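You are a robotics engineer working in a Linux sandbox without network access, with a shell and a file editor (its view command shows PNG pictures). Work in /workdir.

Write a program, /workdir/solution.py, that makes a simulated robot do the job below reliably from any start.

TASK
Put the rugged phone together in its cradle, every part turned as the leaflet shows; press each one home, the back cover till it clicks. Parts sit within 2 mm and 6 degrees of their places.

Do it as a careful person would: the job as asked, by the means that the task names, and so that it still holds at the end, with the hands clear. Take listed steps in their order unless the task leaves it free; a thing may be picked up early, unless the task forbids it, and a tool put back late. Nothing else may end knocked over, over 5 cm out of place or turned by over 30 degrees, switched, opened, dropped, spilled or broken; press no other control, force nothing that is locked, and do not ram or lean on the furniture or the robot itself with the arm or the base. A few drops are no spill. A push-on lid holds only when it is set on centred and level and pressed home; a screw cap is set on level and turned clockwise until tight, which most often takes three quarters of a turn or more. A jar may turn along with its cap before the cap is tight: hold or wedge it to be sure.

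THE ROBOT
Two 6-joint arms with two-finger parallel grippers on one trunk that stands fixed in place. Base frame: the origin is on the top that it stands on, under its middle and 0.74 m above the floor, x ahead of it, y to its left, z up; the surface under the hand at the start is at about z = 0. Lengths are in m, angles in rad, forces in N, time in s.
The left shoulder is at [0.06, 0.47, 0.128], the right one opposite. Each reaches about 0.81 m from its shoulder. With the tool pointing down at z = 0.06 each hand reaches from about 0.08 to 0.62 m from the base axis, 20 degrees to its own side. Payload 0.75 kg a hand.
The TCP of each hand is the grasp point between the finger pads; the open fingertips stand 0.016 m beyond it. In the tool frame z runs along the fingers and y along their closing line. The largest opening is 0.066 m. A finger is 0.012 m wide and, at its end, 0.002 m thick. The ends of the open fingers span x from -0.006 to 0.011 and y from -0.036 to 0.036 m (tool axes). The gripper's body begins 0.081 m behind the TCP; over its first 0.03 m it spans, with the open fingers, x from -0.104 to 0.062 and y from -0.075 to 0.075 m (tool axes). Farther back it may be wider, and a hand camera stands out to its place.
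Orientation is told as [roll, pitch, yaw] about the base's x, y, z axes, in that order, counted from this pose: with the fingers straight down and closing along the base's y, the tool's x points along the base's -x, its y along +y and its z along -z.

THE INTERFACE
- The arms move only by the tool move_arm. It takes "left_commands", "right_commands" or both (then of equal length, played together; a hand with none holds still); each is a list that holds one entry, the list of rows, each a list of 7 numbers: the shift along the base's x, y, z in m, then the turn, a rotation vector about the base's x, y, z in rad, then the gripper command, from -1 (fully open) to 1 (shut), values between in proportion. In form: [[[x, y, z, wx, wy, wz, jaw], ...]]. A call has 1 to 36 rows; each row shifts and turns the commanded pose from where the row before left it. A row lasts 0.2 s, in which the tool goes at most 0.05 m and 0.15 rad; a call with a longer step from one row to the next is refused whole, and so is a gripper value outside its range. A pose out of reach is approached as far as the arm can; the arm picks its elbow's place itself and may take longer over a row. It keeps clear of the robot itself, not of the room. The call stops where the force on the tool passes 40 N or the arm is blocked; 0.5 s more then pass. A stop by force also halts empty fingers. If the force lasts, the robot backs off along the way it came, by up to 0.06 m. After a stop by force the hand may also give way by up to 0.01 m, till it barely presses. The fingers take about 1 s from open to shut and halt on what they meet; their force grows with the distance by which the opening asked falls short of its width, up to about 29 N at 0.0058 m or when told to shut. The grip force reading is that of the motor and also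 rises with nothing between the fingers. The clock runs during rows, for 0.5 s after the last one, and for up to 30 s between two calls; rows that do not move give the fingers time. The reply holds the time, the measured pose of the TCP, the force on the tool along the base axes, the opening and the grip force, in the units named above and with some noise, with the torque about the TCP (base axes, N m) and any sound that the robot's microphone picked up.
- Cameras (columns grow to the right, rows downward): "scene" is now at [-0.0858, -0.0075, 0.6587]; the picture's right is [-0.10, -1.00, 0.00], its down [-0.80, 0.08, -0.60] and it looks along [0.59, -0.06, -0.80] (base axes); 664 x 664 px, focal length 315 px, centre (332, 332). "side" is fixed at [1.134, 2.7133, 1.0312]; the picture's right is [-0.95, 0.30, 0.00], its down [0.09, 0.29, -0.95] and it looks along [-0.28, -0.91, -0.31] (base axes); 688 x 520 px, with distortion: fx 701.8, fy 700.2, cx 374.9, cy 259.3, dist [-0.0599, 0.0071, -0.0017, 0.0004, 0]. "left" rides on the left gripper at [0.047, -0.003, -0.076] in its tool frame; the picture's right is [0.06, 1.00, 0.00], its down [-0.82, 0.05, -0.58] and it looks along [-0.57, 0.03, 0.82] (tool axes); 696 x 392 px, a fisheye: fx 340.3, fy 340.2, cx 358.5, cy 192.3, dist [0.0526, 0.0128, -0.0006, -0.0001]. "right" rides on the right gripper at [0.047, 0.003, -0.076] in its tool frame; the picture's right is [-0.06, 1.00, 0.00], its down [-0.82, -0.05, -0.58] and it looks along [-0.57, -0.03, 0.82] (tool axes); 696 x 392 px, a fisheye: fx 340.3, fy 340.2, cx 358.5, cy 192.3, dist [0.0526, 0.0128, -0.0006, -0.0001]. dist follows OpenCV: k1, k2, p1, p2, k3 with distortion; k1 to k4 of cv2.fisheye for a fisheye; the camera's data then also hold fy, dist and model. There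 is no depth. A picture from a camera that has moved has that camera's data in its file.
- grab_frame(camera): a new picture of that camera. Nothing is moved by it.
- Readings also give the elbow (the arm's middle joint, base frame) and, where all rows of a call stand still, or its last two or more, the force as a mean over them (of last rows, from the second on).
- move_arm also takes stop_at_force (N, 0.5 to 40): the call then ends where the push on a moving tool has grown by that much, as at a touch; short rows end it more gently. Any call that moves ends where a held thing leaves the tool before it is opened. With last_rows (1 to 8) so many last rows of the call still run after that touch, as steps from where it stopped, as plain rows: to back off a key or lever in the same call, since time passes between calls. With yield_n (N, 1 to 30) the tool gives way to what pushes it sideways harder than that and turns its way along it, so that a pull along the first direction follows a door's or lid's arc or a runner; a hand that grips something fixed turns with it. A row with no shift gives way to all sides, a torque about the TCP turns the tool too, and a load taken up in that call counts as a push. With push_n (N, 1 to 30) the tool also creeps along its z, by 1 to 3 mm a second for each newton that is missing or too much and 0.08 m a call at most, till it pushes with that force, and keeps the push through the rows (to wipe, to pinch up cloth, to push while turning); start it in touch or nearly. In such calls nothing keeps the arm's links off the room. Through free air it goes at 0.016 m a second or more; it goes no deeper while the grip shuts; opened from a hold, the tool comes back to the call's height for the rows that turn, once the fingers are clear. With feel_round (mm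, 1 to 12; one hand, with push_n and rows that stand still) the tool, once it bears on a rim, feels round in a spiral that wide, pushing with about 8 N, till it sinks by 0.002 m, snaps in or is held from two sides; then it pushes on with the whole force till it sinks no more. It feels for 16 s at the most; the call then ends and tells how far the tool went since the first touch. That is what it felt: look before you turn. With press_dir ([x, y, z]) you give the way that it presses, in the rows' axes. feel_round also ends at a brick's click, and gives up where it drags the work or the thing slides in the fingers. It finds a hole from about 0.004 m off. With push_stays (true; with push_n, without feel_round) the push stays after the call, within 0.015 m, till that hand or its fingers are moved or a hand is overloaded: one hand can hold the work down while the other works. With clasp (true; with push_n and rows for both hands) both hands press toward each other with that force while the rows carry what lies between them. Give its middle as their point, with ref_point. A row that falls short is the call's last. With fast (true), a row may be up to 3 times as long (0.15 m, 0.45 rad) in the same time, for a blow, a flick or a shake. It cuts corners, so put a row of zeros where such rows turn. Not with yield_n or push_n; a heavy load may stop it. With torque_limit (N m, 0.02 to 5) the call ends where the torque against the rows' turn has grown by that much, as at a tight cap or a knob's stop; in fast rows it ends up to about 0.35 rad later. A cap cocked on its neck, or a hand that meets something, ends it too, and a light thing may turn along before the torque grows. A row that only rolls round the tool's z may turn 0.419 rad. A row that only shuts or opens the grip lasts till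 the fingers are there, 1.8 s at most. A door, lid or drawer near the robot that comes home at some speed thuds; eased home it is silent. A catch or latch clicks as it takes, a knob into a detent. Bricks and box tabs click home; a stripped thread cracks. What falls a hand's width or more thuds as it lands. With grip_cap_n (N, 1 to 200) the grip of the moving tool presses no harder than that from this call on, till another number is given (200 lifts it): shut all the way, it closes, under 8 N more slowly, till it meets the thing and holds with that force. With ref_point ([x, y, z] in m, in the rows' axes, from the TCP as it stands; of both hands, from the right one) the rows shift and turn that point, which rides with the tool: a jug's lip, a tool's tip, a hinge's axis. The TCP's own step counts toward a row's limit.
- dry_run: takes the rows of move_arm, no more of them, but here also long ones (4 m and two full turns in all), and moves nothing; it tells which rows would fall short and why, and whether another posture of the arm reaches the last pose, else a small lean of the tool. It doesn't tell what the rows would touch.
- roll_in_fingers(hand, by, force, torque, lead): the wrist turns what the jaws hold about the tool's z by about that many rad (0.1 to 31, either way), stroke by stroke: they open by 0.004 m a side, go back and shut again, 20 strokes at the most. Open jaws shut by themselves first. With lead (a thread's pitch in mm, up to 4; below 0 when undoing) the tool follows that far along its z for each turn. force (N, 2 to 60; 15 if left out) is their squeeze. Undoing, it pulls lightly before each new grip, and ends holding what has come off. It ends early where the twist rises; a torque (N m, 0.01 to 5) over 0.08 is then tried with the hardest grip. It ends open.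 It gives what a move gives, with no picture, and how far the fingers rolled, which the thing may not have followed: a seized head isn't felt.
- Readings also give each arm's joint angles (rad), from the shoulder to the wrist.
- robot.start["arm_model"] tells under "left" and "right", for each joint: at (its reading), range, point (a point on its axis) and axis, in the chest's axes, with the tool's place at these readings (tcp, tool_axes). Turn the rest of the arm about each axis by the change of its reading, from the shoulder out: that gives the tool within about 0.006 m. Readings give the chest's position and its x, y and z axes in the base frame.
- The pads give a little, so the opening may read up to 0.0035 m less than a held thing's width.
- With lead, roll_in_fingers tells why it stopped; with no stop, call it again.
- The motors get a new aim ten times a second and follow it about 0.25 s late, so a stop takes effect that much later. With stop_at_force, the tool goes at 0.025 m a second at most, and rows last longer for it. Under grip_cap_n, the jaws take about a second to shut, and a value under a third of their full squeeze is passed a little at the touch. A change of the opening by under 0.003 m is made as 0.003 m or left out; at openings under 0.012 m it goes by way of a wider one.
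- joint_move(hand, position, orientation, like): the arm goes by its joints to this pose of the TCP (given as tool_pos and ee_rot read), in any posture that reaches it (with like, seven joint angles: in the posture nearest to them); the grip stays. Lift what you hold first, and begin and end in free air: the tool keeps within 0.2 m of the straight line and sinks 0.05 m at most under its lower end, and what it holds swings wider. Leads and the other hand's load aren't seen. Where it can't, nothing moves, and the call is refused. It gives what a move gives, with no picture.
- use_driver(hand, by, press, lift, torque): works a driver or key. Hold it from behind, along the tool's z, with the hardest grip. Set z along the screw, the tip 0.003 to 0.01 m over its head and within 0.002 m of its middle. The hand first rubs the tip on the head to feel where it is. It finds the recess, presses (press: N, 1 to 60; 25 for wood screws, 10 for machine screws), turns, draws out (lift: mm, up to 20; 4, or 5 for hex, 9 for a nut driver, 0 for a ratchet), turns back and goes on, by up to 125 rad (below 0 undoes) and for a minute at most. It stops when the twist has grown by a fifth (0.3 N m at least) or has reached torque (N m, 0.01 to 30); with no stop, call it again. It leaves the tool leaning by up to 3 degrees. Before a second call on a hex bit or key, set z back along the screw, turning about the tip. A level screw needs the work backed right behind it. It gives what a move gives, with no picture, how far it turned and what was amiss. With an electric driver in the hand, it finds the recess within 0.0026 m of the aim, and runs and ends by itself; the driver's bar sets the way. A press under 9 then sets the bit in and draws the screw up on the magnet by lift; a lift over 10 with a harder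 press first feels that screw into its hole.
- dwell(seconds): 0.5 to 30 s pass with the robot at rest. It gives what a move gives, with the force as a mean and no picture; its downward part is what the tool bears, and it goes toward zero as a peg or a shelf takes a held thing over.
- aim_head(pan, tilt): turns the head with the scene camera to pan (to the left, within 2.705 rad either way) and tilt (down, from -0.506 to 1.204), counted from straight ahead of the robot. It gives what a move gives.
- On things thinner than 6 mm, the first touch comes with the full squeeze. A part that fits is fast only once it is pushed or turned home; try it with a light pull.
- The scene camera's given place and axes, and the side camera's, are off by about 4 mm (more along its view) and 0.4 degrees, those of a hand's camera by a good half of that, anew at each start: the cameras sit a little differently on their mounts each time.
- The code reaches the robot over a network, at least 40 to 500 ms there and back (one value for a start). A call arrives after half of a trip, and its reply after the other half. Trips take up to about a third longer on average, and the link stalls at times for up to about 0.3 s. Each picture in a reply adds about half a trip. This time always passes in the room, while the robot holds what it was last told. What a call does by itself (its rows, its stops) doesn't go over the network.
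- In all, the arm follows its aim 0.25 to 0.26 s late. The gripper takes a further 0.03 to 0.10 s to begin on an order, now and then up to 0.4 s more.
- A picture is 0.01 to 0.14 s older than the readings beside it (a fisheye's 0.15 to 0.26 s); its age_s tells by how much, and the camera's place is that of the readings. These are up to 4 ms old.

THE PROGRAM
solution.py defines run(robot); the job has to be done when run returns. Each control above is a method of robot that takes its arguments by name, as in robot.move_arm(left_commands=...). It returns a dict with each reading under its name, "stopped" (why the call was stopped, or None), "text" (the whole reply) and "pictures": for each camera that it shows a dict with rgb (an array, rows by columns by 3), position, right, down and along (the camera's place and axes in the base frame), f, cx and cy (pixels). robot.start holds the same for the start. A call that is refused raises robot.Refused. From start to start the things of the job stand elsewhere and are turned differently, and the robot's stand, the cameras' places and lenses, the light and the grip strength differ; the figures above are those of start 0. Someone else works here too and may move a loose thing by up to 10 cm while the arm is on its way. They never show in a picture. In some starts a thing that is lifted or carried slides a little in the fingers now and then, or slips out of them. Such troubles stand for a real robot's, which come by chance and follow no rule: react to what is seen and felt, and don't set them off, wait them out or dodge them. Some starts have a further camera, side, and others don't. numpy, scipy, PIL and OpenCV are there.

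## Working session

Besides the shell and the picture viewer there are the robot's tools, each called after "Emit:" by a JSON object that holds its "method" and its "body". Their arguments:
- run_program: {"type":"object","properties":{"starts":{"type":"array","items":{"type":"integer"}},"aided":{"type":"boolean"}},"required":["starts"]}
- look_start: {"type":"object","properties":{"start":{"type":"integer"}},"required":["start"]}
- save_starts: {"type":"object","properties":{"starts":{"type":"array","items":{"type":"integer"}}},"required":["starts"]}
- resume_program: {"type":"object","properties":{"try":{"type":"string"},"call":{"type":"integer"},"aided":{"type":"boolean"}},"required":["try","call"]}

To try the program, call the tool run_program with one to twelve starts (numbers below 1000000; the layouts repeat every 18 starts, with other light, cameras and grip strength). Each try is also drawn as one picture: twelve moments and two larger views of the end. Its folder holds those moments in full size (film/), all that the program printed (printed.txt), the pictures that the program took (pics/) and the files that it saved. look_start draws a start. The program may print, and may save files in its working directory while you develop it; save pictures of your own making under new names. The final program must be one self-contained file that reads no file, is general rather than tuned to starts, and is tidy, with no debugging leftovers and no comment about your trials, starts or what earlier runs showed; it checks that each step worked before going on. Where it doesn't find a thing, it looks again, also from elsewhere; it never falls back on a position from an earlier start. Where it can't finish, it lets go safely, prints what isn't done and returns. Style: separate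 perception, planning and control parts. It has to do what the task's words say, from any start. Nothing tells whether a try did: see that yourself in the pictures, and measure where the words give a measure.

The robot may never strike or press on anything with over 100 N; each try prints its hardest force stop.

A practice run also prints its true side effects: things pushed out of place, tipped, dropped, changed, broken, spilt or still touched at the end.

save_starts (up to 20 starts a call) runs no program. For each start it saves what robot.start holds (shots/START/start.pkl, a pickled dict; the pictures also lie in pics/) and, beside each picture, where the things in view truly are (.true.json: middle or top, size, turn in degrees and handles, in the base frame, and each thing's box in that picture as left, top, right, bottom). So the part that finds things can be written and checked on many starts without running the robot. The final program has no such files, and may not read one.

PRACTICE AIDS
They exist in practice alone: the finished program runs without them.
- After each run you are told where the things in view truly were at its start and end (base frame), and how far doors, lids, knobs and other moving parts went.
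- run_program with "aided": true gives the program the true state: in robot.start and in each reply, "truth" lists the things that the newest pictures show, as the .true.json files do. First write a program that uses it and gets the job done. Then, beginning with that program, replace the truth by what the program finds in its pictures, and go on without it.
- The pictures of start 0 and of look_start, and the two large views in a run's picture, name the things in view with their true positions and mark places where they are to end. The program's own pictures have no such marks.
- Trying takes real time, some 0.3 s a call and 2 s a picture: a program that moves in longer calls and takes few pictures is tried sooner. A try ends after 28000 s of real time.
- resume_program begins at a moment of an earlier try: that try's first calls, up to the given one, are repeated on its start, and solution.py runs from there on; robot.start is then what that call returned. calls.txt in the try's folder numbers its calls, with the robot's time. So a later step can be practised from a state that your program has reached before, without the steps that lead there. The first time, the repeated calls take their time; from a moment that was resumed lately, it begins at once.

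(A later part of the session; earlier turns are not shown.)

```bash
cd /workdir && cat src/c_vision.py src/d_find.py src/e_hand.py
```

```text
# ======================================================================================
# Perception: cameras and edges
# ======================================================================================


class View:
    """A picture with its lens, placed in the world."""

    def __init__(self, picture, pose):
        self.pose = pose
        self.image = np.asarray(picture["rgb"], np.float32)
        self.focal = np.array([picture["f"], picture.get("fy", picture["f"])])
        self.centre = np.array([picture["cx"], picture["cy"]])
        self.fisheye = picture.get("model") == "fisheye"
        self.distortion = np.array(picture.get("dist", np.zeros(5)), float)
        self.clear = np.zeros(self.image.shape[:2], np.uint8)
        self.clear[4:-4, 4:-4] = 1

    @property
    def position(self):
        return self.pose[:3, 3]

    def at(self, pose):
        view = copy(self)
        view.pose = pose
        return view

    def project(self, points):
        local = (np.asarray(points, float) - self.position) @ self.pose[:3, :3]
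        k = self.distortion
        if self.fisheye:
            radius = np.hypot(local[..., 0], local[..., 1]) + 1e-9
            angle = np.arctan2(radius, local[..., 2])
            s = np.minimum(angle, 1.6) ** 2
            scale = angle * (1 + s * (k[0] + s * (k[1] + s * (k[2] + s * k[3])))) / radius
        else:
            depth = np.maximum(local[..., 2], 1.0)
            s = np.minimum((local[..., 0] ** 2 + local[..., 1] ** 2) / depth ** 2, 2.0)
            scale = (1 + s * (k[0] + s * (k[1] + s * k[4]))) / depth
        return local[..., :2] * scale[..., None] * self.focal + self.centre

    def sample(self, pixels, image=None):
        pixels = np.asarray(pixels, np.float32)
        grid = pixels.reshape(len(pixels), -1, 2)
        values = cv2.remap(self.image if image is None else image, grid, None, cv2.INTER_LINEAR)
        return values.reshape(pixels.shape[:-1] + values.shape[2:])

    def shows(self, pixels):
        return self.sample(pixels, self.clear) > 0

    def hide(self, outline):
        """Marks what lies behind a closed outline in space as unseen."""
        corners = np.asarray(outline, float)
        points = np.linspace(corners, np.roll(corners, -1, 0), 12, axis=1).reshape(-1, 3)
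        pixels = [self.project(points).round().astype(np.int32)]
        self.clear = cv2.fillPoly(self.clear.copy(), pixels, 0)
        cv2.polylines(self.clear, pixels, True, 0, 7)

    def flatten(self, plane, size, scale):
        """The picture laid onto a plane around its origin, and which pixels of that are seen."""
        x, y = (np.arange(-int(s * scale / 2), int(s * scale / 2) + 1) / scale for s in size)
        pixels = np.concatenate([self.project(apply(plane, np.stack(np.broadcast_arrays(x, band[:, None], 0.0), -1)))
                                 for band in np.array_split(y, 8)], dtype=np.float32)
        return self.sample(pixels), self.shows(pixels)


@dataclass
class Edges:
    """Points on edges. contrast is the colour's change outwards, or zero where any will do."""
    points: np.ndarray
    tangents: np.ndarray
    outwards: np.ndarray
    contrast: np.ndarray
    weights: np.ndarray

    @staticmethod
    def along(start, end, outwards, contrast=(0, 0, 0), weight=1.0, pitch=1.2, margin=0.8):
        start, end = np.array(start, float), np.array(end, float)
        length, tangent = np.linalg.norm(end - start), unit(end - start)
        count = max(1, int((length - 2 * margin) / pitch))
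        reach = margin + (np.arange(count) + 0.5) / count * (length - 2 * margin)
        return Edges(start + reach[:, None] * tangent, *(np.tile(np.array(v, float), (count, 1))
                     for v in (tangent, outwards, contrast)), np.full(count, weight))

    @staticmethod
    def join(pieces):
        return Edges(*(np.concatenate(column) for column in zip(*(vars(p).values() for p in pieces))))

    def __getitem__(self, chosen):
        return Edges(*(column[chosen] for column in vars(self).values()))

    def placed(self, pose):
        turn = pose[:3, :3].T
        return Edges(apply(pose, self.points), self.tangents @ turn, self.outwards @ turn,
                     self.contrast, self.weights)

    def in_sight(self, eye, solids):
        return self[~behind(eye, self.points, solids)]


def behind(eye, points, solids):
    """Which points are hidden by a solid, given as the pose of its foot and its size."""
    hidden = np.zeros(len(points), bool)
    for pose, size in solids:
        local = inverse(pose)
        origin, half = apply(local, eye), np.array(size[:2]) / 2 + 1.0
        way = apply(local, points) - origin + 1e-9
        near, far = (np.r_[-half, 0.0] - origin) / way, (np.r_[half, size[2] + 0.5] - origin) / way
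        enters, leaves = np.minimum(near, far).max(1), np.maximum(near, far).min(1)
        hidden |= (enters < leaves) & (enters < 1)
    return hidden


def trace(view, edges, reach):
    """Seeks each edge within so many pixels: where it lies, its normal, and whether it is there."""
    pixels = view.project(edges.points)
    tangents = unit(view.project(edges.points + 0.1 * edges.tangents) - pixels)
    normals = tangents[:, ::-1] * (1, -1)
    normals *= np.sign(((view.project(edges.points + 0.1 * edges.outwards) - pixels) * normals).sum(1))[:, None]
    across = np.arange(-reach - 2.5, reach + 2.51, 0.25)
    strip = (pixels[:, None, None] + normals[:, None, None] * across[:, None, None]
             + tangents[:, None, None] * np.array([-1.5, -0.5, 0.5, 1.5])[:, None])
    slope = 4 * gaussian_filter1d(view.sample(strip).mean(2), 2.5, axis=1, order=1)
    steepness, directed = np.linalg.norm(slope, axis=2), np.einsum("nsc,nc->ns", slope, unit(edges.contrast))
    strength = np.where(edges.contrast.any(1)[:, None], np.sqrt(steepness * np.maximum(directed, 0)), steepness)
    peaks = (strength > np.roll(strength, 1, 1)) & (strength >= np.roll(strength, -1, 1)) & (abs(across) <= reach)
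    rating = np.where(peaks, strength, 0) * np.exp(-(across / reach) ** 2)
    rows, best = np.arange(len(pixels)), np.clip(rating.argmax(1), 1, len(across) - 2)
    before, top, after = (strength[rows, best + k] for k in (-1, 0, 1))
    offsets = across[best] + 0.125 * (before - after) / np.minimum(before - 2 * top + after, -1e-6)
    found = (rating[rows, best] > 0) & (top > 4.0)
    return pixels + normals * np.clip(offsets, -reach, reach)[:, None], normals, found


@dataclass
class Fit:
    """A fitted pose, what the pictures alone tell about it, and how much of the model they show."""
    pose: np.ndarray
    covariance: np.ndarray
    information: np.ndarray
    pull: np.ndarray
    seen: float
    agreement: float


def fit_edges(scene, pose, covariance, reaches, moves_camera=False):
    """Moves a pose until edges lie on those in the pictures; scene(pose) lists views with their edges."""
    prior, stiffness = pose, np.linalg.inv(covariance)
    sign = -1.0 if moves_camera else 1.0
    for reach in reaches:
        matches, expected, start = [], 0.0, pose
        for view, edges in scene(pose):
            edges = edges[view.shows(view.project(edges.points))] if len(edges.points) else edges
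            if len(edges.points):
                targets, normals, found = trace(view, edges, reach)
                matches.append((view, edges[found], targets[found], normals[found]))
                expected += edges.weights.sum()
        for _ in range(4):
            information, pull, agreeing = np.zeros((6, 6)), np.zeros(6), 0.0
            change = pose @ inverse(start)
            for view, edges, targets, normals in matches:
                view = view.at(change @ view.pose) if moves_camera else view
                points = edges.points if moves_camera else apply(change, edges.points)
                pixels = view.project(points[:, None] + np.r_[np.zeros((1, 3)), 0.01 * np.eye(3)])
                misses = np.einsum("nkp,np->nk", targets[:, None] - pixels, normals)
                miss, slopes = misses[:, 0], (misses[:, :1] - misses[:, 1:]) / 0.01
                slopes = sign * np.c_[slopes, np.cross(points - pose[:3, 3], slopes)]
                weights = edges.weights / (1 + (4 * miss / reach) ** 2) / (0.45 * reach) ** 2
                information += slopes.T @ (slopes * weights[:, None])
                pull += slopes.T @ (weights * miss)
                agreeing += edges.weights[abs(miss) < 0.9].sum()
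            step = np.linalg.solve(information + stiffness, pull + stiffness @ step_between(pose, prior))
            pose, pull = nudged(pose, step), pull - information @ step
    return Fit(pose, np.linalg.inv(information + stiffness), information, pull, expected,
               agreeing / max(expected, 1e-6))


# ======================================================================================
# Perception: parts, cradle and fingers
# ======================================================================================

SIDES = ((1, 0, 0), (-1, 0, 0), (0, 1, 0), (0, -1, 0))


def side_of(shape, outwards, z):
    """The ends of one side of a rectangle at a height."""
    half = np.array([shape.length, shape.width, 0]) / 2
    middle, way = np.array([shape.x, shape.y, z]) + half * outwards, half * (1 - np.abs(outwards))
    return middle - way, middle + way


def facing(eye, point, outwards):
    """How far an upright face is turned to the eye: the tangent of the slant at which it shows."""
    return (eye - point) @ outwards / (eye[2] - point[2])


def body_edges(part, eye):
    """The edges of a part's bare body that show from an eye on any side of it."""
    sides, top = list(zip(part.rim, np.roll(part.rim, -1, 0))), 2 * part.middle
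    shown = [(eye - start) @ np.cross(end - start, UP) > 0 for start, end in sides]
    pieces, pitch = [], max(1.2, part.body.length / 60)
    for k, (start, end) in enumerate(sides):
        for level, face_shown in ((top, eye[2] > top[2]), (0.0, eye[2] < 0)):
            if shown[k] or face_shown:
                pieces.append(Edges.along(start + level, end + level, start + end, pitch=pitch))
        if shown[k] != shown[k - 1] or shown[k] and not part.body.round:
            pieces.append(Edges.along(start, start + top, start, weight=0.5))
    return Edges.join(pieces)


def part_edges(part, eye):
    """A part's edges in its own frame as they show from the eye, trusted by how sharp they are."""
    if unit(eye)[2] < 0.25:
        return body_edges(part, eye)
    pieces, pitch = [], max(1.2, part.body.length / 60)
    for shape in part.shapes:
        if min(shape.length, shape.width) < 1.5:
            continue
        if shape.round:
            angles = np.linspace(0, 2 * np.pi, int(np.pi * shape.length / pitch), endpoint=False)
            outwards = np.c_[np.cos(angles), np.sin(angles), 0 * angles]
            points = outwards * shape.length / 2 + (shape.x, shape.y, shape.top)
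            crease = shape.raised & (((eye - points) * outwards).sum(1) > 0)
            pieces.append(Edges(points, np.cross(UP, outwards), outwards, 0 * points + shape.contrast,
                                np.where(crease, 0.3, 1.0)))
            continue
        margin = 9.0 if shape.length > 100 else 0.8
        for outwards in SIDES:
            start, end = side_of(shape, outwards, shape.top)
            if np.linalg.norm(end - start) < 3:
                continue
            slant = facing(eye, start, outwards) if shape.raised else -1.0
            if slant > 0:
                pieces.append(Edges.along(start, end, outwards, (0, 0, 0), 0.15, pitch, margin))
            else:
                pieces.append(Edges.along(start, end, outwards, shape.contrast, 1.0, pitch, margin))
            if shape is part.body and slant > 0.25:
                pieces.append(Edges.along(*side_of(shape, outwards, 0.2), outwards, shape.contrast, 0.4, pitch, margin))
    return Edges.join(pieces)


def bar_edges(eye):
    """The tops of the cradle's four white bars."""
    pieces = []
    for bar in BARS:
        for outwards in SIDES:
            start, end = side_of(bar, outwards, bar.top)
            crease = facing(eye, start, outwards) > 0
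            if crease or np.dot(outwards, (bar.x, bar.y, 0)) >= 0:
                pieces.append(Edges.along(start, end, outwards, (-1, 0, 0), 0.4 if crease else 1.0, 2.5, 1.2))
    return Edges.join(pieces)


@lru_cache(maxsize=None)
def pad_edges():
    return Edges.join([Edges.along(*side_of(pad, outwards, pad.top), outwards, (-1, 0, 1), 0.7, 1.4, 0.5)
                       for pad in PADS for outwards in SIDES])


def frame_edges(eye):
    """The phone frame's outline beside the bars, the inside of its long rims, and its gold pads."""
    pieces = []
    for side in (1, -1):
        y, z = (36.75, FLOOR) if side * eye[1] < 36.75 else (36.9, 17.2)
        pieces.append(Edges.along((-58, side * y, z), (42, side * y, z), (0, side, 0), (-1, -1, -1), 0.5, 2.5))
    for outwards in SIDES:
        axis = 1 if outwards[0] else 0
        start, _ = side_of(CRADLE.body, outwards, LEDGE)
        if facing(eye, start, outwards) > 0:
            start = start + (0, 0, -3.8) - 0.1 * np.array(outwards)
        for span in ((27, 34), (-27, -34)) if axis else ((50, 77), (-50, -77)):
            ends = np.array([start, start])
            ends[:, axis] = span
            pieces.append(Edges.along(*ends, outwards, (0, 0, 1), 0.3, 2.5, 0))
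    return Edges.join(pieces + [pad_edges()])


def phone_edges(eye, seated):
    """The edges of the frame and of the parts that sit in it, in the frame's own axes."""
    solids = {part: (pose, part.size) for part, pose in seated.items()}
    pieces = [frame_edges(eye).in_sight(eye, solids.values())]
    for part, pose in seated.items():
        edges = part_edges(part, apply(inverse(pose), eye)).placed(pose)
        edges.weights = 0.3 * edges.weights
        pieces.append(edges.in_sight(eye, [solid for other, solid in solids.items() if other is not part]))
    return Edges.join(pieces)


def mat_colour(image):
    pixels = image[::3, ::3].reshape(-1, 3)
    red, green, blue = pixels.T
    bluish = (blue > 1.35 * red + 4) & (green > 1.15 * red) & (blue > green) & (blue < 1.7 * green)
    return np.median(pixels[bluish], axis=0) if bluish.sum() > 200 else np.array(MAT)


def edge_runs(logs, faintest):
    """How the edge through each pixel runs, as a vector at twice its normal's angle that fades on faint edges."""
    dx, dy = (cv2.Sobel(logs, cv2.CV_32F, 1 - k, k, scale=0.125) for k in (0, 1))
    runs = np.dstack([(dx * dx - dy * dy).sum(2), 2 * (dx * dy).sum(2)])
    return runs / ((dx * dx + dy * dy).sum(2, keepdims=True) + faintest ** 2)


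def features(image, ground):
    """At half the resolution: how each pixel's colour differs from the ground's, and how its edge runs."""
    logs = np.log(cv2.GaussianBlur(image, (0, 0), 1.0) + 12) - np.log(np.float32(ground) + 12)
    red, green, blue = cv2.split(logs)
    hue = cv2.merge([red - blue, 2.0 * (green - 0.4 * red - 0.6 * blue)])
    strength = np.linalg.norm(hue, axis=2, keepdims=True)
    tint = np.dstack([hue / np.sqrt(strength + 0.05), 0.3 * green])
    return cv2.pyrDown(tint), cv2.pyrDown(edge_runs(logs, 0.07))


@lru_cache(maxsize=96)
def template(part, yaw, scale, ground):
    """The features of a part seen from above with a rim of ground, and the mask of the two."""
    extent = np.max([(abs(s.x) + s.length / 2, abs(s.y) + s.width / 2) for s in part.shapes], axis=0) + 2.5 / scale
    half = int(np.linalg.norm(extent) * scale) + 1
    steps = np.arange(-4 * half, 4 * half + 1) / (4 * scale)
    x = steps[None] * np.cos(yaw) + steps[:, None] * np.sin(yaw)
    y = steps[:, None] * np.cos(yaw) - steps[None] * np.sin(yaw)
    image, _ = part.colours(x, y, ground)
    mask = np.float32((abs(x) < extent[0]) & (abs(y) < extent[1]))[::4, ::4]
    return [layer * mask[..., None] for layer in features(cv2.pyrDown(image), ground)], mask


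def search(views, part, plane, size, yaws=None, fineness=1.0, ground=MAT):
    """Where on a window of a plane the views show most nearly the part: the likeness, up to 1, and the pose."""
    span = np.linalg.norm(part.size[:2])
    scale = float(np.clip(60 / span, 0.45, 1.5)) * fineness
    if yaws is None:
        count = int(np.ceil(max(56, span * 0.8) * fineness ** 2 / part.symmetry)) if part.symmetry else 1
        yaws = np.arange(count) * 2 * np.pi / max(1, part.symmetry) / count
    window, cover, sums, energies = np.array(size) + 1.2 * span + 12 / scale, 0.0, [0.0, 0.0], [0.0, 0.0]
    for view in views:
        image, seen = view.flatten(plane @ make_pose(UP * part.body.top), window, 2 * scale)
        seen = np.float32(cv2.pyrDown(np.float32(seen)) > 0.95)
        cover += seen
        for k, layer in enumerate(features(image, mat_colour(view.image) * ground / MAT)):
            sums[k] += layer * seen[..., None]
            energies[k] += (layer ** 2).sum(2) * seen
    best = (0.0, plane)
    for yaw in yaws:
        drawn, mask = template(part, float(yaw), scale, ground)
        likeness = 0.0
        for layer, energy, model in zip(sums, energies, drawn):
            own = (model ** 2).sum(2)
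            shown = 0.75 * cv2.matchTemplate(cover, own, cv2.TM_CCORR) + 0.25 * len(views) * own.sum()
            likeness += cv2.matchTemplate(layer, model, cv2.TM_CCORR) / (cv2.matchTemplate(energy, mask, cv2.TM_CCORR) + shown)
        _, top, _, pixel = cv2.minMaxLoc(likeness)
        if top > best[0]:
            offset = (np.array(pixel) + len(mask) // 2 - (np.array(image.shape[1::-1]) - 1) / 4) / scale
            best = (top, plane @ level_pose(*offset, 0.0, yaw))
    return best


def search_near(views, part, pose, size, degrees=12):
    """The same around a pose that is roughly known, on the ground that lies there."""
    yaws = np.radians(np.arange(-degrees, degrees + 1, 3)) if part.symmetry else [0.0]
    in_cradle = part is not COVER and np.all(abs(pose[:2, 3]) < CRADLE.size[:2] / 2)
    return search(views, part, pose, (size, size), yaws, ground=GREY if in_cradle else MAT)


# ======================================================================================
# Perception: the robot's own hands
# ======================================================================================

FULL_OPENING = 66.0
TIP = make_pose((3.5, 0, 16))
FINGER_OUTLINE = np.array([(-5, 0, 0), (5, 0, 0), (5, 1.7, 0), (14, 21.5, -45), (14.5, 150, -46),
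                           (-200, 150, -60), (-200, 8, -80), (-30, 7, -70)])
FINGER_EDGES = (((4.95, -0.07, 0), (-9.9, 0, 0), (0, -1, 0)),
                ((4.95, 1.68, 0), (4.8, 10.46, -24), (1, 0, 0)),
                ((-4.95, -0.07, 0), (-8.66, 2.4, -24), (-1, 0, 0)))


def camera_pose(picture):
    return make_pose(1000 * np.array(picture["position"]),
                     orthonormal([picture[axis] for axis in ("right", "down", "along")]))


def finger_edges(opening):
    """The dark fingers' silhouette, in the frame of the point between their tips."""
    pieces = []
    for mirror in np.array([(1, 1, 1), (1, -1, 1)]):
        for start, way, outwards in FINGER_EDGES:
            start = np.add(start, (0, opening / 2, 0))
            pieces.append(Edges.along(start * mirror, (start + way) * mirror, outwards * mirror, (1, 1, 1), margin=2.0))
    return Edges.join(pieces)


def fit_mount(shots, nominal):
    """The camera's pose from the fingertips, by pictures of the fingers at several openings."""
    views = [(View(picture, nominal), finger_edges(opening)) for picture, opening in shots]
    return fit_edges(lambda pose: [(view.at(pose), edges) for view, edges in views],
                     nominal, spread(3.0, 0.3), (24, 16, 10, 6, 3, 2), moves_camera=True)


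class HandModel(Linkage):
    """Where the fingertips truly are in the world at given joint readings, learnt from sightings.

    It holds an offset and a first harmonic for each joint, and a step each for the base and the tool.
    """
    SIGMA = np.r_[[0.05] * 6, [0.005] * 12, 8, 8, 2, 0.005, 0.005, 0.03, 1, 1, 1, 0.005, 0.005, 0.005]

    def __init__(self, chain, base, mount):
        self.chain, self.base, self.mount = chain, base, mount
        self.values, self.covariance = np.zeros(30), np.diag(self.SIGMA ** 2)
        self.sightings = []

    def harmonics(self, joints):
        bend = joints - self.chain.rest
        return np.array([np.ones(6), np.sin(bend), np.cos(bend) - 1])

    def forward(self, joints):
        tool, axes, points = self.chain.forward(joints + (self.values[:18].reshape(3, 6) * self.harmonics(joints)).sum(0))
        base = nudged(self.base, self.values[18:24])
        return base @ tool @ nudged(TIP, self.values[24:]), axes @ base[:3, :3].T, apply(base, points)

    def linearised(self, joints):
        """The camera's pose, how it changes with the values, and the scatter that no model takes away."""
        tips, axes, points = self.forward(joints)
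        camera = tips @ self.mount
        by_joint = twists(axes, points, camera[:3, 3])
        slopes = [by_joint * factor for factor in self.harmonics(joints)]
        for turn, origin in ((np.eye(3), self.base[:3, 3] + self.values[18:21]), (tips[:3, :3], tips[:3, 3])):
            slopes += [np.r_[turn, np.zeros((3, 3))], twists(turn.T, origin, camera[:3, 3])]
        return camera, np.hstack(slopes), by_joint @ by_joint.T * 0.0007 ** 2 + spread(0.1, 0.02)

    def camera(self, joints):
        """The camera's pose and the covariance of that."""
        camera, slopes, scatter = self.linearised(joints)
        return camera, slopes @ self.covariance @ slopes.T + scatter

    def learn(self, joints, fit):
        """Adds a fit of the camera's pose and solves for all values anew."""
        self.sightings.append((joints, fit))
        for _ in range(3):
            information, pull = np.diag(self.SIGMA ** -2.0), -self.values / self.SIGMA ** 2
            for joints, fit in self.sightings:
                camera, slopes, scatter = self.linearised(joints)
                gain = slopes.T @ np.linalg.inv(np.eye(6) + fit.information @ scatter)
                information += gain @ fit.information @ slopes
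                pull += gain @ (fit.information @ step_between(camera, fit.pose) + fit.pull)
            self.covariance = np.linalg.inv(information)
            self.values = self.values + self.covariance @ pull


def hand_view(picture, pose, mount, opening):
    """A hand camera's view with the fingers masked out."""
    view = View(picture, pose)
    for side in (1, -1):
        view.hide(apply(pose @ inverse(mount), (FINGER_OUTLINE + (0, opening / 2, 0)) * (1, side, 1)))
    return view


def fit_camera(view, covariance, solids=(), untouched=True):
    """Places a view by the cradle's bars and, while it lies untouched between them, the phone's frame."""
    def scene(pose):
        eye = pose[:3, 3]
        edges = Edges.join([bar_edges(eye), frame_edges(eye)]) if untouched else bar_edges(eye)
        return [(view.at(pose), edges.in_sight(eye, solids))]

    doubt = np.sqrt(np.trace(covariance[:3, :3])) * view.focal[0] / np.linalg.norm(view.position)
    reaches = [reach for reach in (12, 8, 6) if reach < 3 * doubt] + [4, 2.5, 2]
    return fit_edges(scene, view.pose, 2 * covariance, reaches, moves_camera=True)


def first_camera_fit(view, covariance):
    """Places a view that may be far off: finds the cradle in it, then fits its edges."""
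    _, cradle = search([view], CRADLE, np.eye(4), (110, 110), np.radians(np.arange(-12, 13, 2)))
    return fit_camera(view.at(inverse(cradle) @ view.pose), covariance)
```

```bash
cd /workdir && cat src/f_locate.py src/f_stray.py
```

```text
# ======================================================================================
# Perception: where things lie
# ======================================================================================

LIKE = 0.45


def likeness_of(match):
    return match[0]


def agreement_of(fit):
    return fit.agreement


def find_cradle(picture):
    """The cradle in a picture from the head: the likeness, and the pose of the robot's base in the world."""
    likeness, cradle = search([View(picture, camera_pose(picture))], CRADLE, make_pose((300, 0, 0)), (400, 600))
    return likeness, inverse(level_pose(*cradle[:3, 3], wrapped(yaw_of(cradle) + np.pi / 2, np.pi) - np.pi / 2))


def fit_phone(view, pose, seated, solids):
    """Fits the phone, which can slide a little in its cradle."""
    def scene(pose):
        edges = phone_edges(apply(inverse(pose), view.position), seated).placed(pose)
        return [(view, edges.in_sight(view.position, solids))]

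    return fit_edges(scene, pose, spread((0.8, 0.8, 0.25), (0.08, 0.08, 0.5)), (6, 4, 2.5, 2))


def fit_part(views, part, pose, covariance, solids=(), reaches=(6, 4, 2.5, 2), edges=part_edges):
    """Fits a part's edges in some views."""
    def scene(pose):
        return [(view, edges(part, apply(inverse(pose), view.position)).placed(pose).in_sight(view.position, solids))
                for view in views]

    return fit_edges(scene, pose, covariance, reaches)


def fit_held(view, part, held):
    """Fits a part in the fingers, where it may have slid. The view is placed in the fingertips' frame."""
    doubt = spread((1.0, 0.3, 0.05), (0.3, 1.5, 0.5 if part.symmetry else 0.01))
    fit = fit_part([view], part, held, doubt)
    doubt = spread((1.5, 0.3, 0.7), (0.3, 6.0, 0.5 if part.symmetry else 0.01))
    slid = max((fit_part([view], part, shifted(held, x), doubt) for x in (0, -2, 2, -4, 4, -6, 6)), key=agreement_of)
    note("slid", fit.agreement, slid.agreement, step_between(held, slid.pose) * DEG)  # dev
    return slid if slid.agreement > fit.agreement + 0.12 else fit


def hue(colours):
    logs = np.log(np.asarray(colours, np.float32) + 12)
    return logs - logs.mean(-1, keepdims=True)


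def pattern_match(views, part, pose, unseen=0.0):
    """How the pattern on a part's top correlates with the views, by hue more than by brightness."""
    steps = np.linspace(-0.45, 0.45, 31)
    x, y = (grid.ravel() for grid in np.meshgrid(steps * part.body.length, steps * part.body.width))
    colours, heights = part.colours(x, y, MAT)
    inside = np.hypot(x, y) < 0.45 * part.body.length if part.body.round else heights > 0
    matches = []
    for view in views:
        pixels = view.project(apply(pose, np.c_[x, y, heights]))
        seen = view.shows(pixels) & inside
        if unit(apply(inverse(pose), view.position))[2] > 0.25 and seen.sum() > 0.5 * inside.sum():
            shown, drawn = (np.log(image[seen] + 12) + 1.5 * hue(image[seen]) for image in (view.sample(pixels), colours))
            matches.append(unit((shown - shown.mean(0)).ravel()) @ unit((drawn - drawn.mean(0)).ravel()))
    return max(matches, default=unseen)


def turned(part, pose, turn):
    """A part's pose turned about its middle, in its own axes."""
    return pose @ make_pose(part.middle - rotation(turn) @ part.middle, rotation(turn))


def outline(part, pose, margin=0.0):
    return apply(pose, np.c_[SQUARE * (part.size[:2] / 2 + margin), np.full(4, part.body.top)])


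def on_mat(points, margin=0.0):
    return np.all((MAT_CORNERS[0] < points[..., :2] + margin) & (points[..., :2] - margin < MAT_CORNERS[1]))


def without(views, things):
    """The views with these things, each a part and its pose, masked out."""
    views = [copy(view) for view in views]
    for view in views:
        for part, pose in things:
            view.hide(outline(part, pose))
    return views


def best_match(views, part, foot):
    """The place in any one of the views that is most like the part: the likeness and the pose."""
    best = (0.0, np.eye(4))
    for view in views:
        height = view.position[2]
        plane = level_pose(*(view.position + view.pose[:3, 2] * 0.75 * height)[:2], foot)
        likeness, pose = search([view], part, plane, (1.3 * height, 0.85 * height), fineness=0.6)
        if likeness > LIKE - 0.05 and on_mat(pose[:3, 3], 25):
            best = max(best, search([view], part, level_pose(*pose[:3, 3]), (8, 8)), key=likeness_of)
    return best


def find_parts(views, parts):
    """The poses of those parts that the views show. The surest match goes first and claims its place."""
    feet = {part: MAT_TOP if part is COVER else RISER_TOP for part in parts}
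    views = without(views, [(CRADLE, np.eye(4))])
    matches, found = {part: best_match(views, part, feet[part]) for part in parts}, {}
    while matches:
        part = max(matches, key=lambda candidate: likeness_of(matches[candidate]))
        likeness, pose = matches.pop(part)
        note("found", part.name, likeness, pose[:3, 3], np.degrees(yaw_of(pose)))  # dev
        if likeness < LIKE:
            break
        found[part], views = pose, without(views, [(part, pose)])
        for other, (_, rival) in matches.items():
            if np.all(abs(apply(inverse(pose), rival[:3, 3])[:2]) < part.size[:2] / 2 + 3):
                matches[other] = best_match(views, other, feet[other])
    return found


class Bench:
    """What is known of the things on the mat. Seats are poses in the phone, whose own pose is frame."""

    def __init__(self):
        self.frame = np.eye(4)
        self.places, self.seats, self.seated, self.risers = {}, {}, {}, []

    def seat(self, part):
        return self.frame @ self.seats[part]

    def enter(self, part, pose):
        """Notes a part that is seen for the first time. Its seat is the one that takes the least turn."""
        self.places[part] = pose
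        self.seats[part] = level_pose(*part.seat, yaw_of(pose) - wrapped(yaw_of(pose), 2 * np.pi / max(1, part.symmetry)))
        if part is not COVER:
            self.risers.append((levelled(pose, 0.0), (*0.8 * part.size[:2], RISER_TOP)))

    def update(self, part, pose):
        """Notes where a part has got to. Of the turns that look alike, it keeps the one it had."""
        if part not in self.seats:
            self.enter(part, pose)
        if tumbled(pose):
            self.places[part] = pose
            return
        turn = yaw_of(self.places[part]) - yaw_of(pose)
        pose = pose @ level_pose(0, 0, 0, turn - (wrapped(turn, 2 * np.pi / part.symmetry) if part.symmetry else 0.0))
        on_riser = any(np.linalg.norm((pose - riser)[:2, 3]) < max(size[:2]) / 2 for riser, size in self.risers)
        support = RISER_TOP if on_riser and pose[2, 3] > (MAT_TOP + RISER_TOP) / 2 else MAT_TOP
        flat = np.all(abs(outline(part, pose)[:, 2] - part.body.top - support) < 2.5)
        self.places[part] = levelled(pose, support) if flat else pose

    def others(self, part=None):
        """The other parts, loose or seated, each with its pose."""
        poses = {**self.places, **{other: self.seat(other) for other in self.seated}}
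        return [(other, pose) for other, pose in poses.items() if other is not part]

    def solids(self, part=None):
        return [(pose, other.size) for other, pose in self.others(part)]

    def fixtures(self):
        """The risers, the cradle's bars, and the phone's frame with its inner rim and its fences."""
        bars = [(level_pose(bar.x, bar.y, 0), (bar.length, bar.width, bar.top)) for bar in BARS]
        fences = [(self.frame @ level_pose(*part.seat), (*part.size[:2] + 2, 2.0)) for part in PARTS if part.seat[2] == FLOOR]
        frame = [(self.frame, (*CRADLE.size[:2] - inset, FENCE_TOP)) for inset in (0.0, 8.7)]
        return [*self.risers, *bars, *frame, *fences]

    def obstacles(self, part):
        """All that stands up from the mat but for this part."""
        return self.solids(part) + self.fixtures()

    def in_pocket(self, part):
        """Whether the part lies over its pocket and no higher than the fences around that."""
        misses = outline(part, self.places[part]) - outline(part, self.seat(part))
        return np.linalg.norm(misses[:, :2], axis=1).max() < 2.0 and misses[:, 2].max() < 3.2


# ======================================================================================
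# Perception: a part that has fallen or been moved, and may lie on anything, any way up
# ======================================================================================


def ground_under(points):
    return np.where(np.all(abs(points[..., :2]) < CRADLE.size[:2] / 2 - 5, axis=-1), FLOOR, MAT_TOP)


def novelty(view, bench, part):
    """For each pixel, the weight of an edge there: less where known things account for it."""
    weights = np.ones(view.image.shape[:2], np.float32)
    for things, filled in ((bench.solids(part), True), (bench.fixtures(), False)):
        for pose, size in things:
            loop = np.linspace(SQUARE, np.roll(SQUARE, -1, 0), 8, axis=1).reshape(-1, 2) * size[:2] / 2
            loops = [view.project(apply(pose, np.c_[loop, np.full(len(loop), z)])).round().astype(np.int32)
                     for z in (size[2], max(0.0, MAT_TOP - pose[2, 3]))]
            cv2.polylines(weights, loops, True, 0.35, 4)
            if filled:
                cv2.fillPoly(weights, loops[:1], 0.35)
    return weights


def hue_likeness(view, part):
    """For each pixel, how near its hue is to one of the part's, up to 1."""
    seen, likeness = hue(cv2.GaussianBlur(view.image, (0, 0), 1.0)) - hue(mat_colour(view.image)) + hue(MAT), 0.0
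    for own in hue([shape.colour for shape in part.shapes]):
        depth = np.clip(seen @ own / (own @ own + 1e-6), 0.6, 2.0)[..., None]
        distance = np.linalg.norm(seen - depth * own, axis=2) / (0.15 + 0.3 * np.linalg.norm(own))
        likeness = np.maximum(likeness, np.exp(-distance ** 2))
    return np.float32(likeness)


def evidence(clues, grid, cell):
    """For each point of a grid: the quadratic form that rates new edges there by their direction, and the hue."""
    forms, hues, count = 0.0, 0.0, 0
    for view, novel, like in clues:
        pixels, level = view.project(grid), grid.mean(2, keepdims=True)
        slopes = np.stack([view.project(level + step) - view.project(level) for step in np.eye(3)], -1)
        scale = np.linalg.norm(slopes, axis=(-2, -1), keepdims=True) / np.sqrt(2)
        slopes, blur = np.float32(slopes / scale), cell * np.median(scale)
        runs = edge_runs(np.log(cv2.GaussianBlur(view.image, (0, 0), 0.8) + 12), 0.05)
        runs = cv2.GaussianBlur(runs * novel[..., None], (0, 0), 0.35 * blur)
        seen = view.shows(pixels)
        for run, form in zip(cv2.split(runs), np.float32([[(-1, 0), (0, 1)], [(0, -1), (-1, 0)]])):
            forms += (view.sample(pixels, run) * seen)[..., None, None] * (slopes.swapaxes(-2, -1) @ form @ slopes)
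        hues += view.sample(pixels, cv2.GaussianBlur(like, (0, 0), blur)) * seen
        count += seen
    count = np.float32(np.maximum(count, 2))
    return forms.reshape(*count.shape, 9) / count[..., None], hues / count


def wireframe(part, pitch):
    """Points on the body's edges, about its middle, in groups with the direction of their edges."""
    def spaced(start, end):
        count = max(1, int(np.linalg.norm(end - start) / pitch))
        return np.linspace(start, end, 2 * count + 1)[1::2]

    rim, half = part.rim, part.middle
    groups = [(unit(end - start), np.vstack([side * spaced(start, end) + level for side in (1, -1) for level in (half, -half)]))
              for start, end in zip(rim, rim[1:len(rim) // 2 + 1])]
    return groups if part.body.round else groups + [(UP, np.vstack([spaced(point - half, point + half) for point in rim]))]


def attitudes(part):
    """The turns in which a part mostly comes to rest: flat on a face, or leaning on a level edge."""
    rolls = np.arange(-75, 91, 15) if part.size.max() < 50 else np.arange(-16, 17, 8)
    return [rotation(np.radians((0, 0, yaw))) @ rotation(axis * np.radians(roll)) for yaw in np.arange(0, 180, 7.5)
            for axis in np.eye(3)[:2 if part.symmetry in (1, 2) else 1] for roll in rolls]


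def body_guesses(clues, bench, part, centre, size):
    """For each attitude, the place in a window where the part's edges and hue fit best: a score and the pose."""
    cell = max(1.2, np.linalg.norm(part.size[:2]) / 24)
    margin, shape = int(np.linalg.norm(part.size) / 2 / cell) + 2, np.array([size / cell, size / cell, 16 / cell], int) + 1
    corner = np.r_[centre[:2] - size / 2, MAT_TOP + part.middle[2]]
    grid = corner + cell * (np.moveaxis(np.indices(shape + 2 * margin), 0, -1) - margin)

    def window(volume, offset=(0, 0, 0)):
        return volume[tuple(slice(margin + k, margin + k + n) for k, n in zip(offset, shape))]

    forms, hues = evidence(clues, grid, cell)
    middles, groups, guesses = window(grid), wireframe(part, 2 * cell), []
    prior = np.where(depths(middles, bench.obstacles(part)) > 0.7, -1.0, 0.15 * window(hues))
    headroom = middles[..., 2] - ground_under(middles)
    for turn in attitudes(part):
        total = np.zeros(shape, np.float32)
        for direction, points in groups:
            rating = forms.reshape(-1, 9) @ np.float32(np.outer(turn @ direction, turn @ direction)).ravel()
            for offset in np.round(points @ turn.T / cell).astype(int):
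                total += window(rating.reshape(hues.shape), offset)
        pose = make_pose(-turn @ part.middle, turn)
        scores = (total / sum(len(points) for _, points in groups) + prior) * (headroom + part.heights(pose)[0] > -cell)
        best = np.unravel_index(scores.argmax(), shape)
        guesses.append((scores[best], shifted(pose, *middles[best])))
    return sorted(guesses, key=likeness_of, reverse=True)


def ways_round(views, part, pose):
    """Of the poses in which the body fills the same space, the one that suits the pattern on its top, and how well."""
    poses = [turned(part, pose, turn) for turn in (np.zeros(3), *np.pi * np.eye(3))]
    return max(((pattern_match(views, part, pose, unseen=0.3), pose) for pose in poses), key=likeness_of)


def credit(clues, bench, part, fit):
    """How well a fit is borne out: by its edges, their being new, the hue between them and the pattern on top."""
    middle = apply(fit.pose, part.middle)
    if depths(middle, bench.solids(part)) > 0.7 or part.heights(fit.pose)[0] < ground_under(middle) - 3.0:
        return 0.0
    inner = apply(fit.pose, part.middle + np.array(list(product((-0.3, 0, 0.3), repeat=3))) * part.size)
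    marks = []
    for view, novel, like in clues:
        edges = body_edges(part, apply(inverse(fit.pose), view.position)).placed(fit.pose)
        samples = [view.sample(pixels, image)[view.shows(pixels)].sum() / len(pixels)
                   for pixels, image in ((view.project(edges.points), novel), (view.project(inner), like))]
        marks.append(sum(samples))
    return fit.agreement + 0.3 * (np.mean(marks) + ways_round([view for view, *_ in clues], part, fit.pose)[0])


def best_turned(fit, part, pose, angle):
    """The best of the fits that start from a pose turned a little this way and that."""
    return max((fit(turned(part, pose, turn)) for turn in product((0, -angle, angle), repeat=3)), key=agreement_of)


def find_stray(views, bench, part, centre, size):
    """Finds a part in a window that the views show from several sides: the credit of that, and its pose."""
    def fit_body(pose):
        reaches = (12, 8, 5, 3, 2) if part.size.max() > 40 else (5, 3, 2)
        return fit_part(views, part, pose, spread(max(1.5, part.size[0] / 20), 6), (), reaches, body_edges)

    def fit_top(pose):
        return fit_part(views, part, pose, spread(2.0, (8, 8, 4 if part.symmetry else 0.01)))

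    clues = [(view, novelty(view, bench, part), hue_likeness(view, part)) for view in views]
    guesses = body_guesses(clues, bench, part, centre, size)[:30]
    guesses += [search(views, part, level_pose(*centre[:2], foot), (size, size), fineness=0.7, ground=ground)
                for foot in (10, 14, 18, 23) for ground in (MAT, GREY)]
    fit = max((fit_body(pose) for _, pose in guesses), key=partial(credit, clues, bench, part))
    for _ in range(2):
        fit = best_turned(fit_body, part, fit.pose, 0.3)
    match, pose = ways_round(views, part, fit.pose)
    note("stray", fit.agreement, match)  # dev
    fit = replace(fit, pose=pose) if tumbled(pose) else best_turned(fit_top, part, pose, 0.12)
    return credit(clues, bench, part, fit), fit.pose
```

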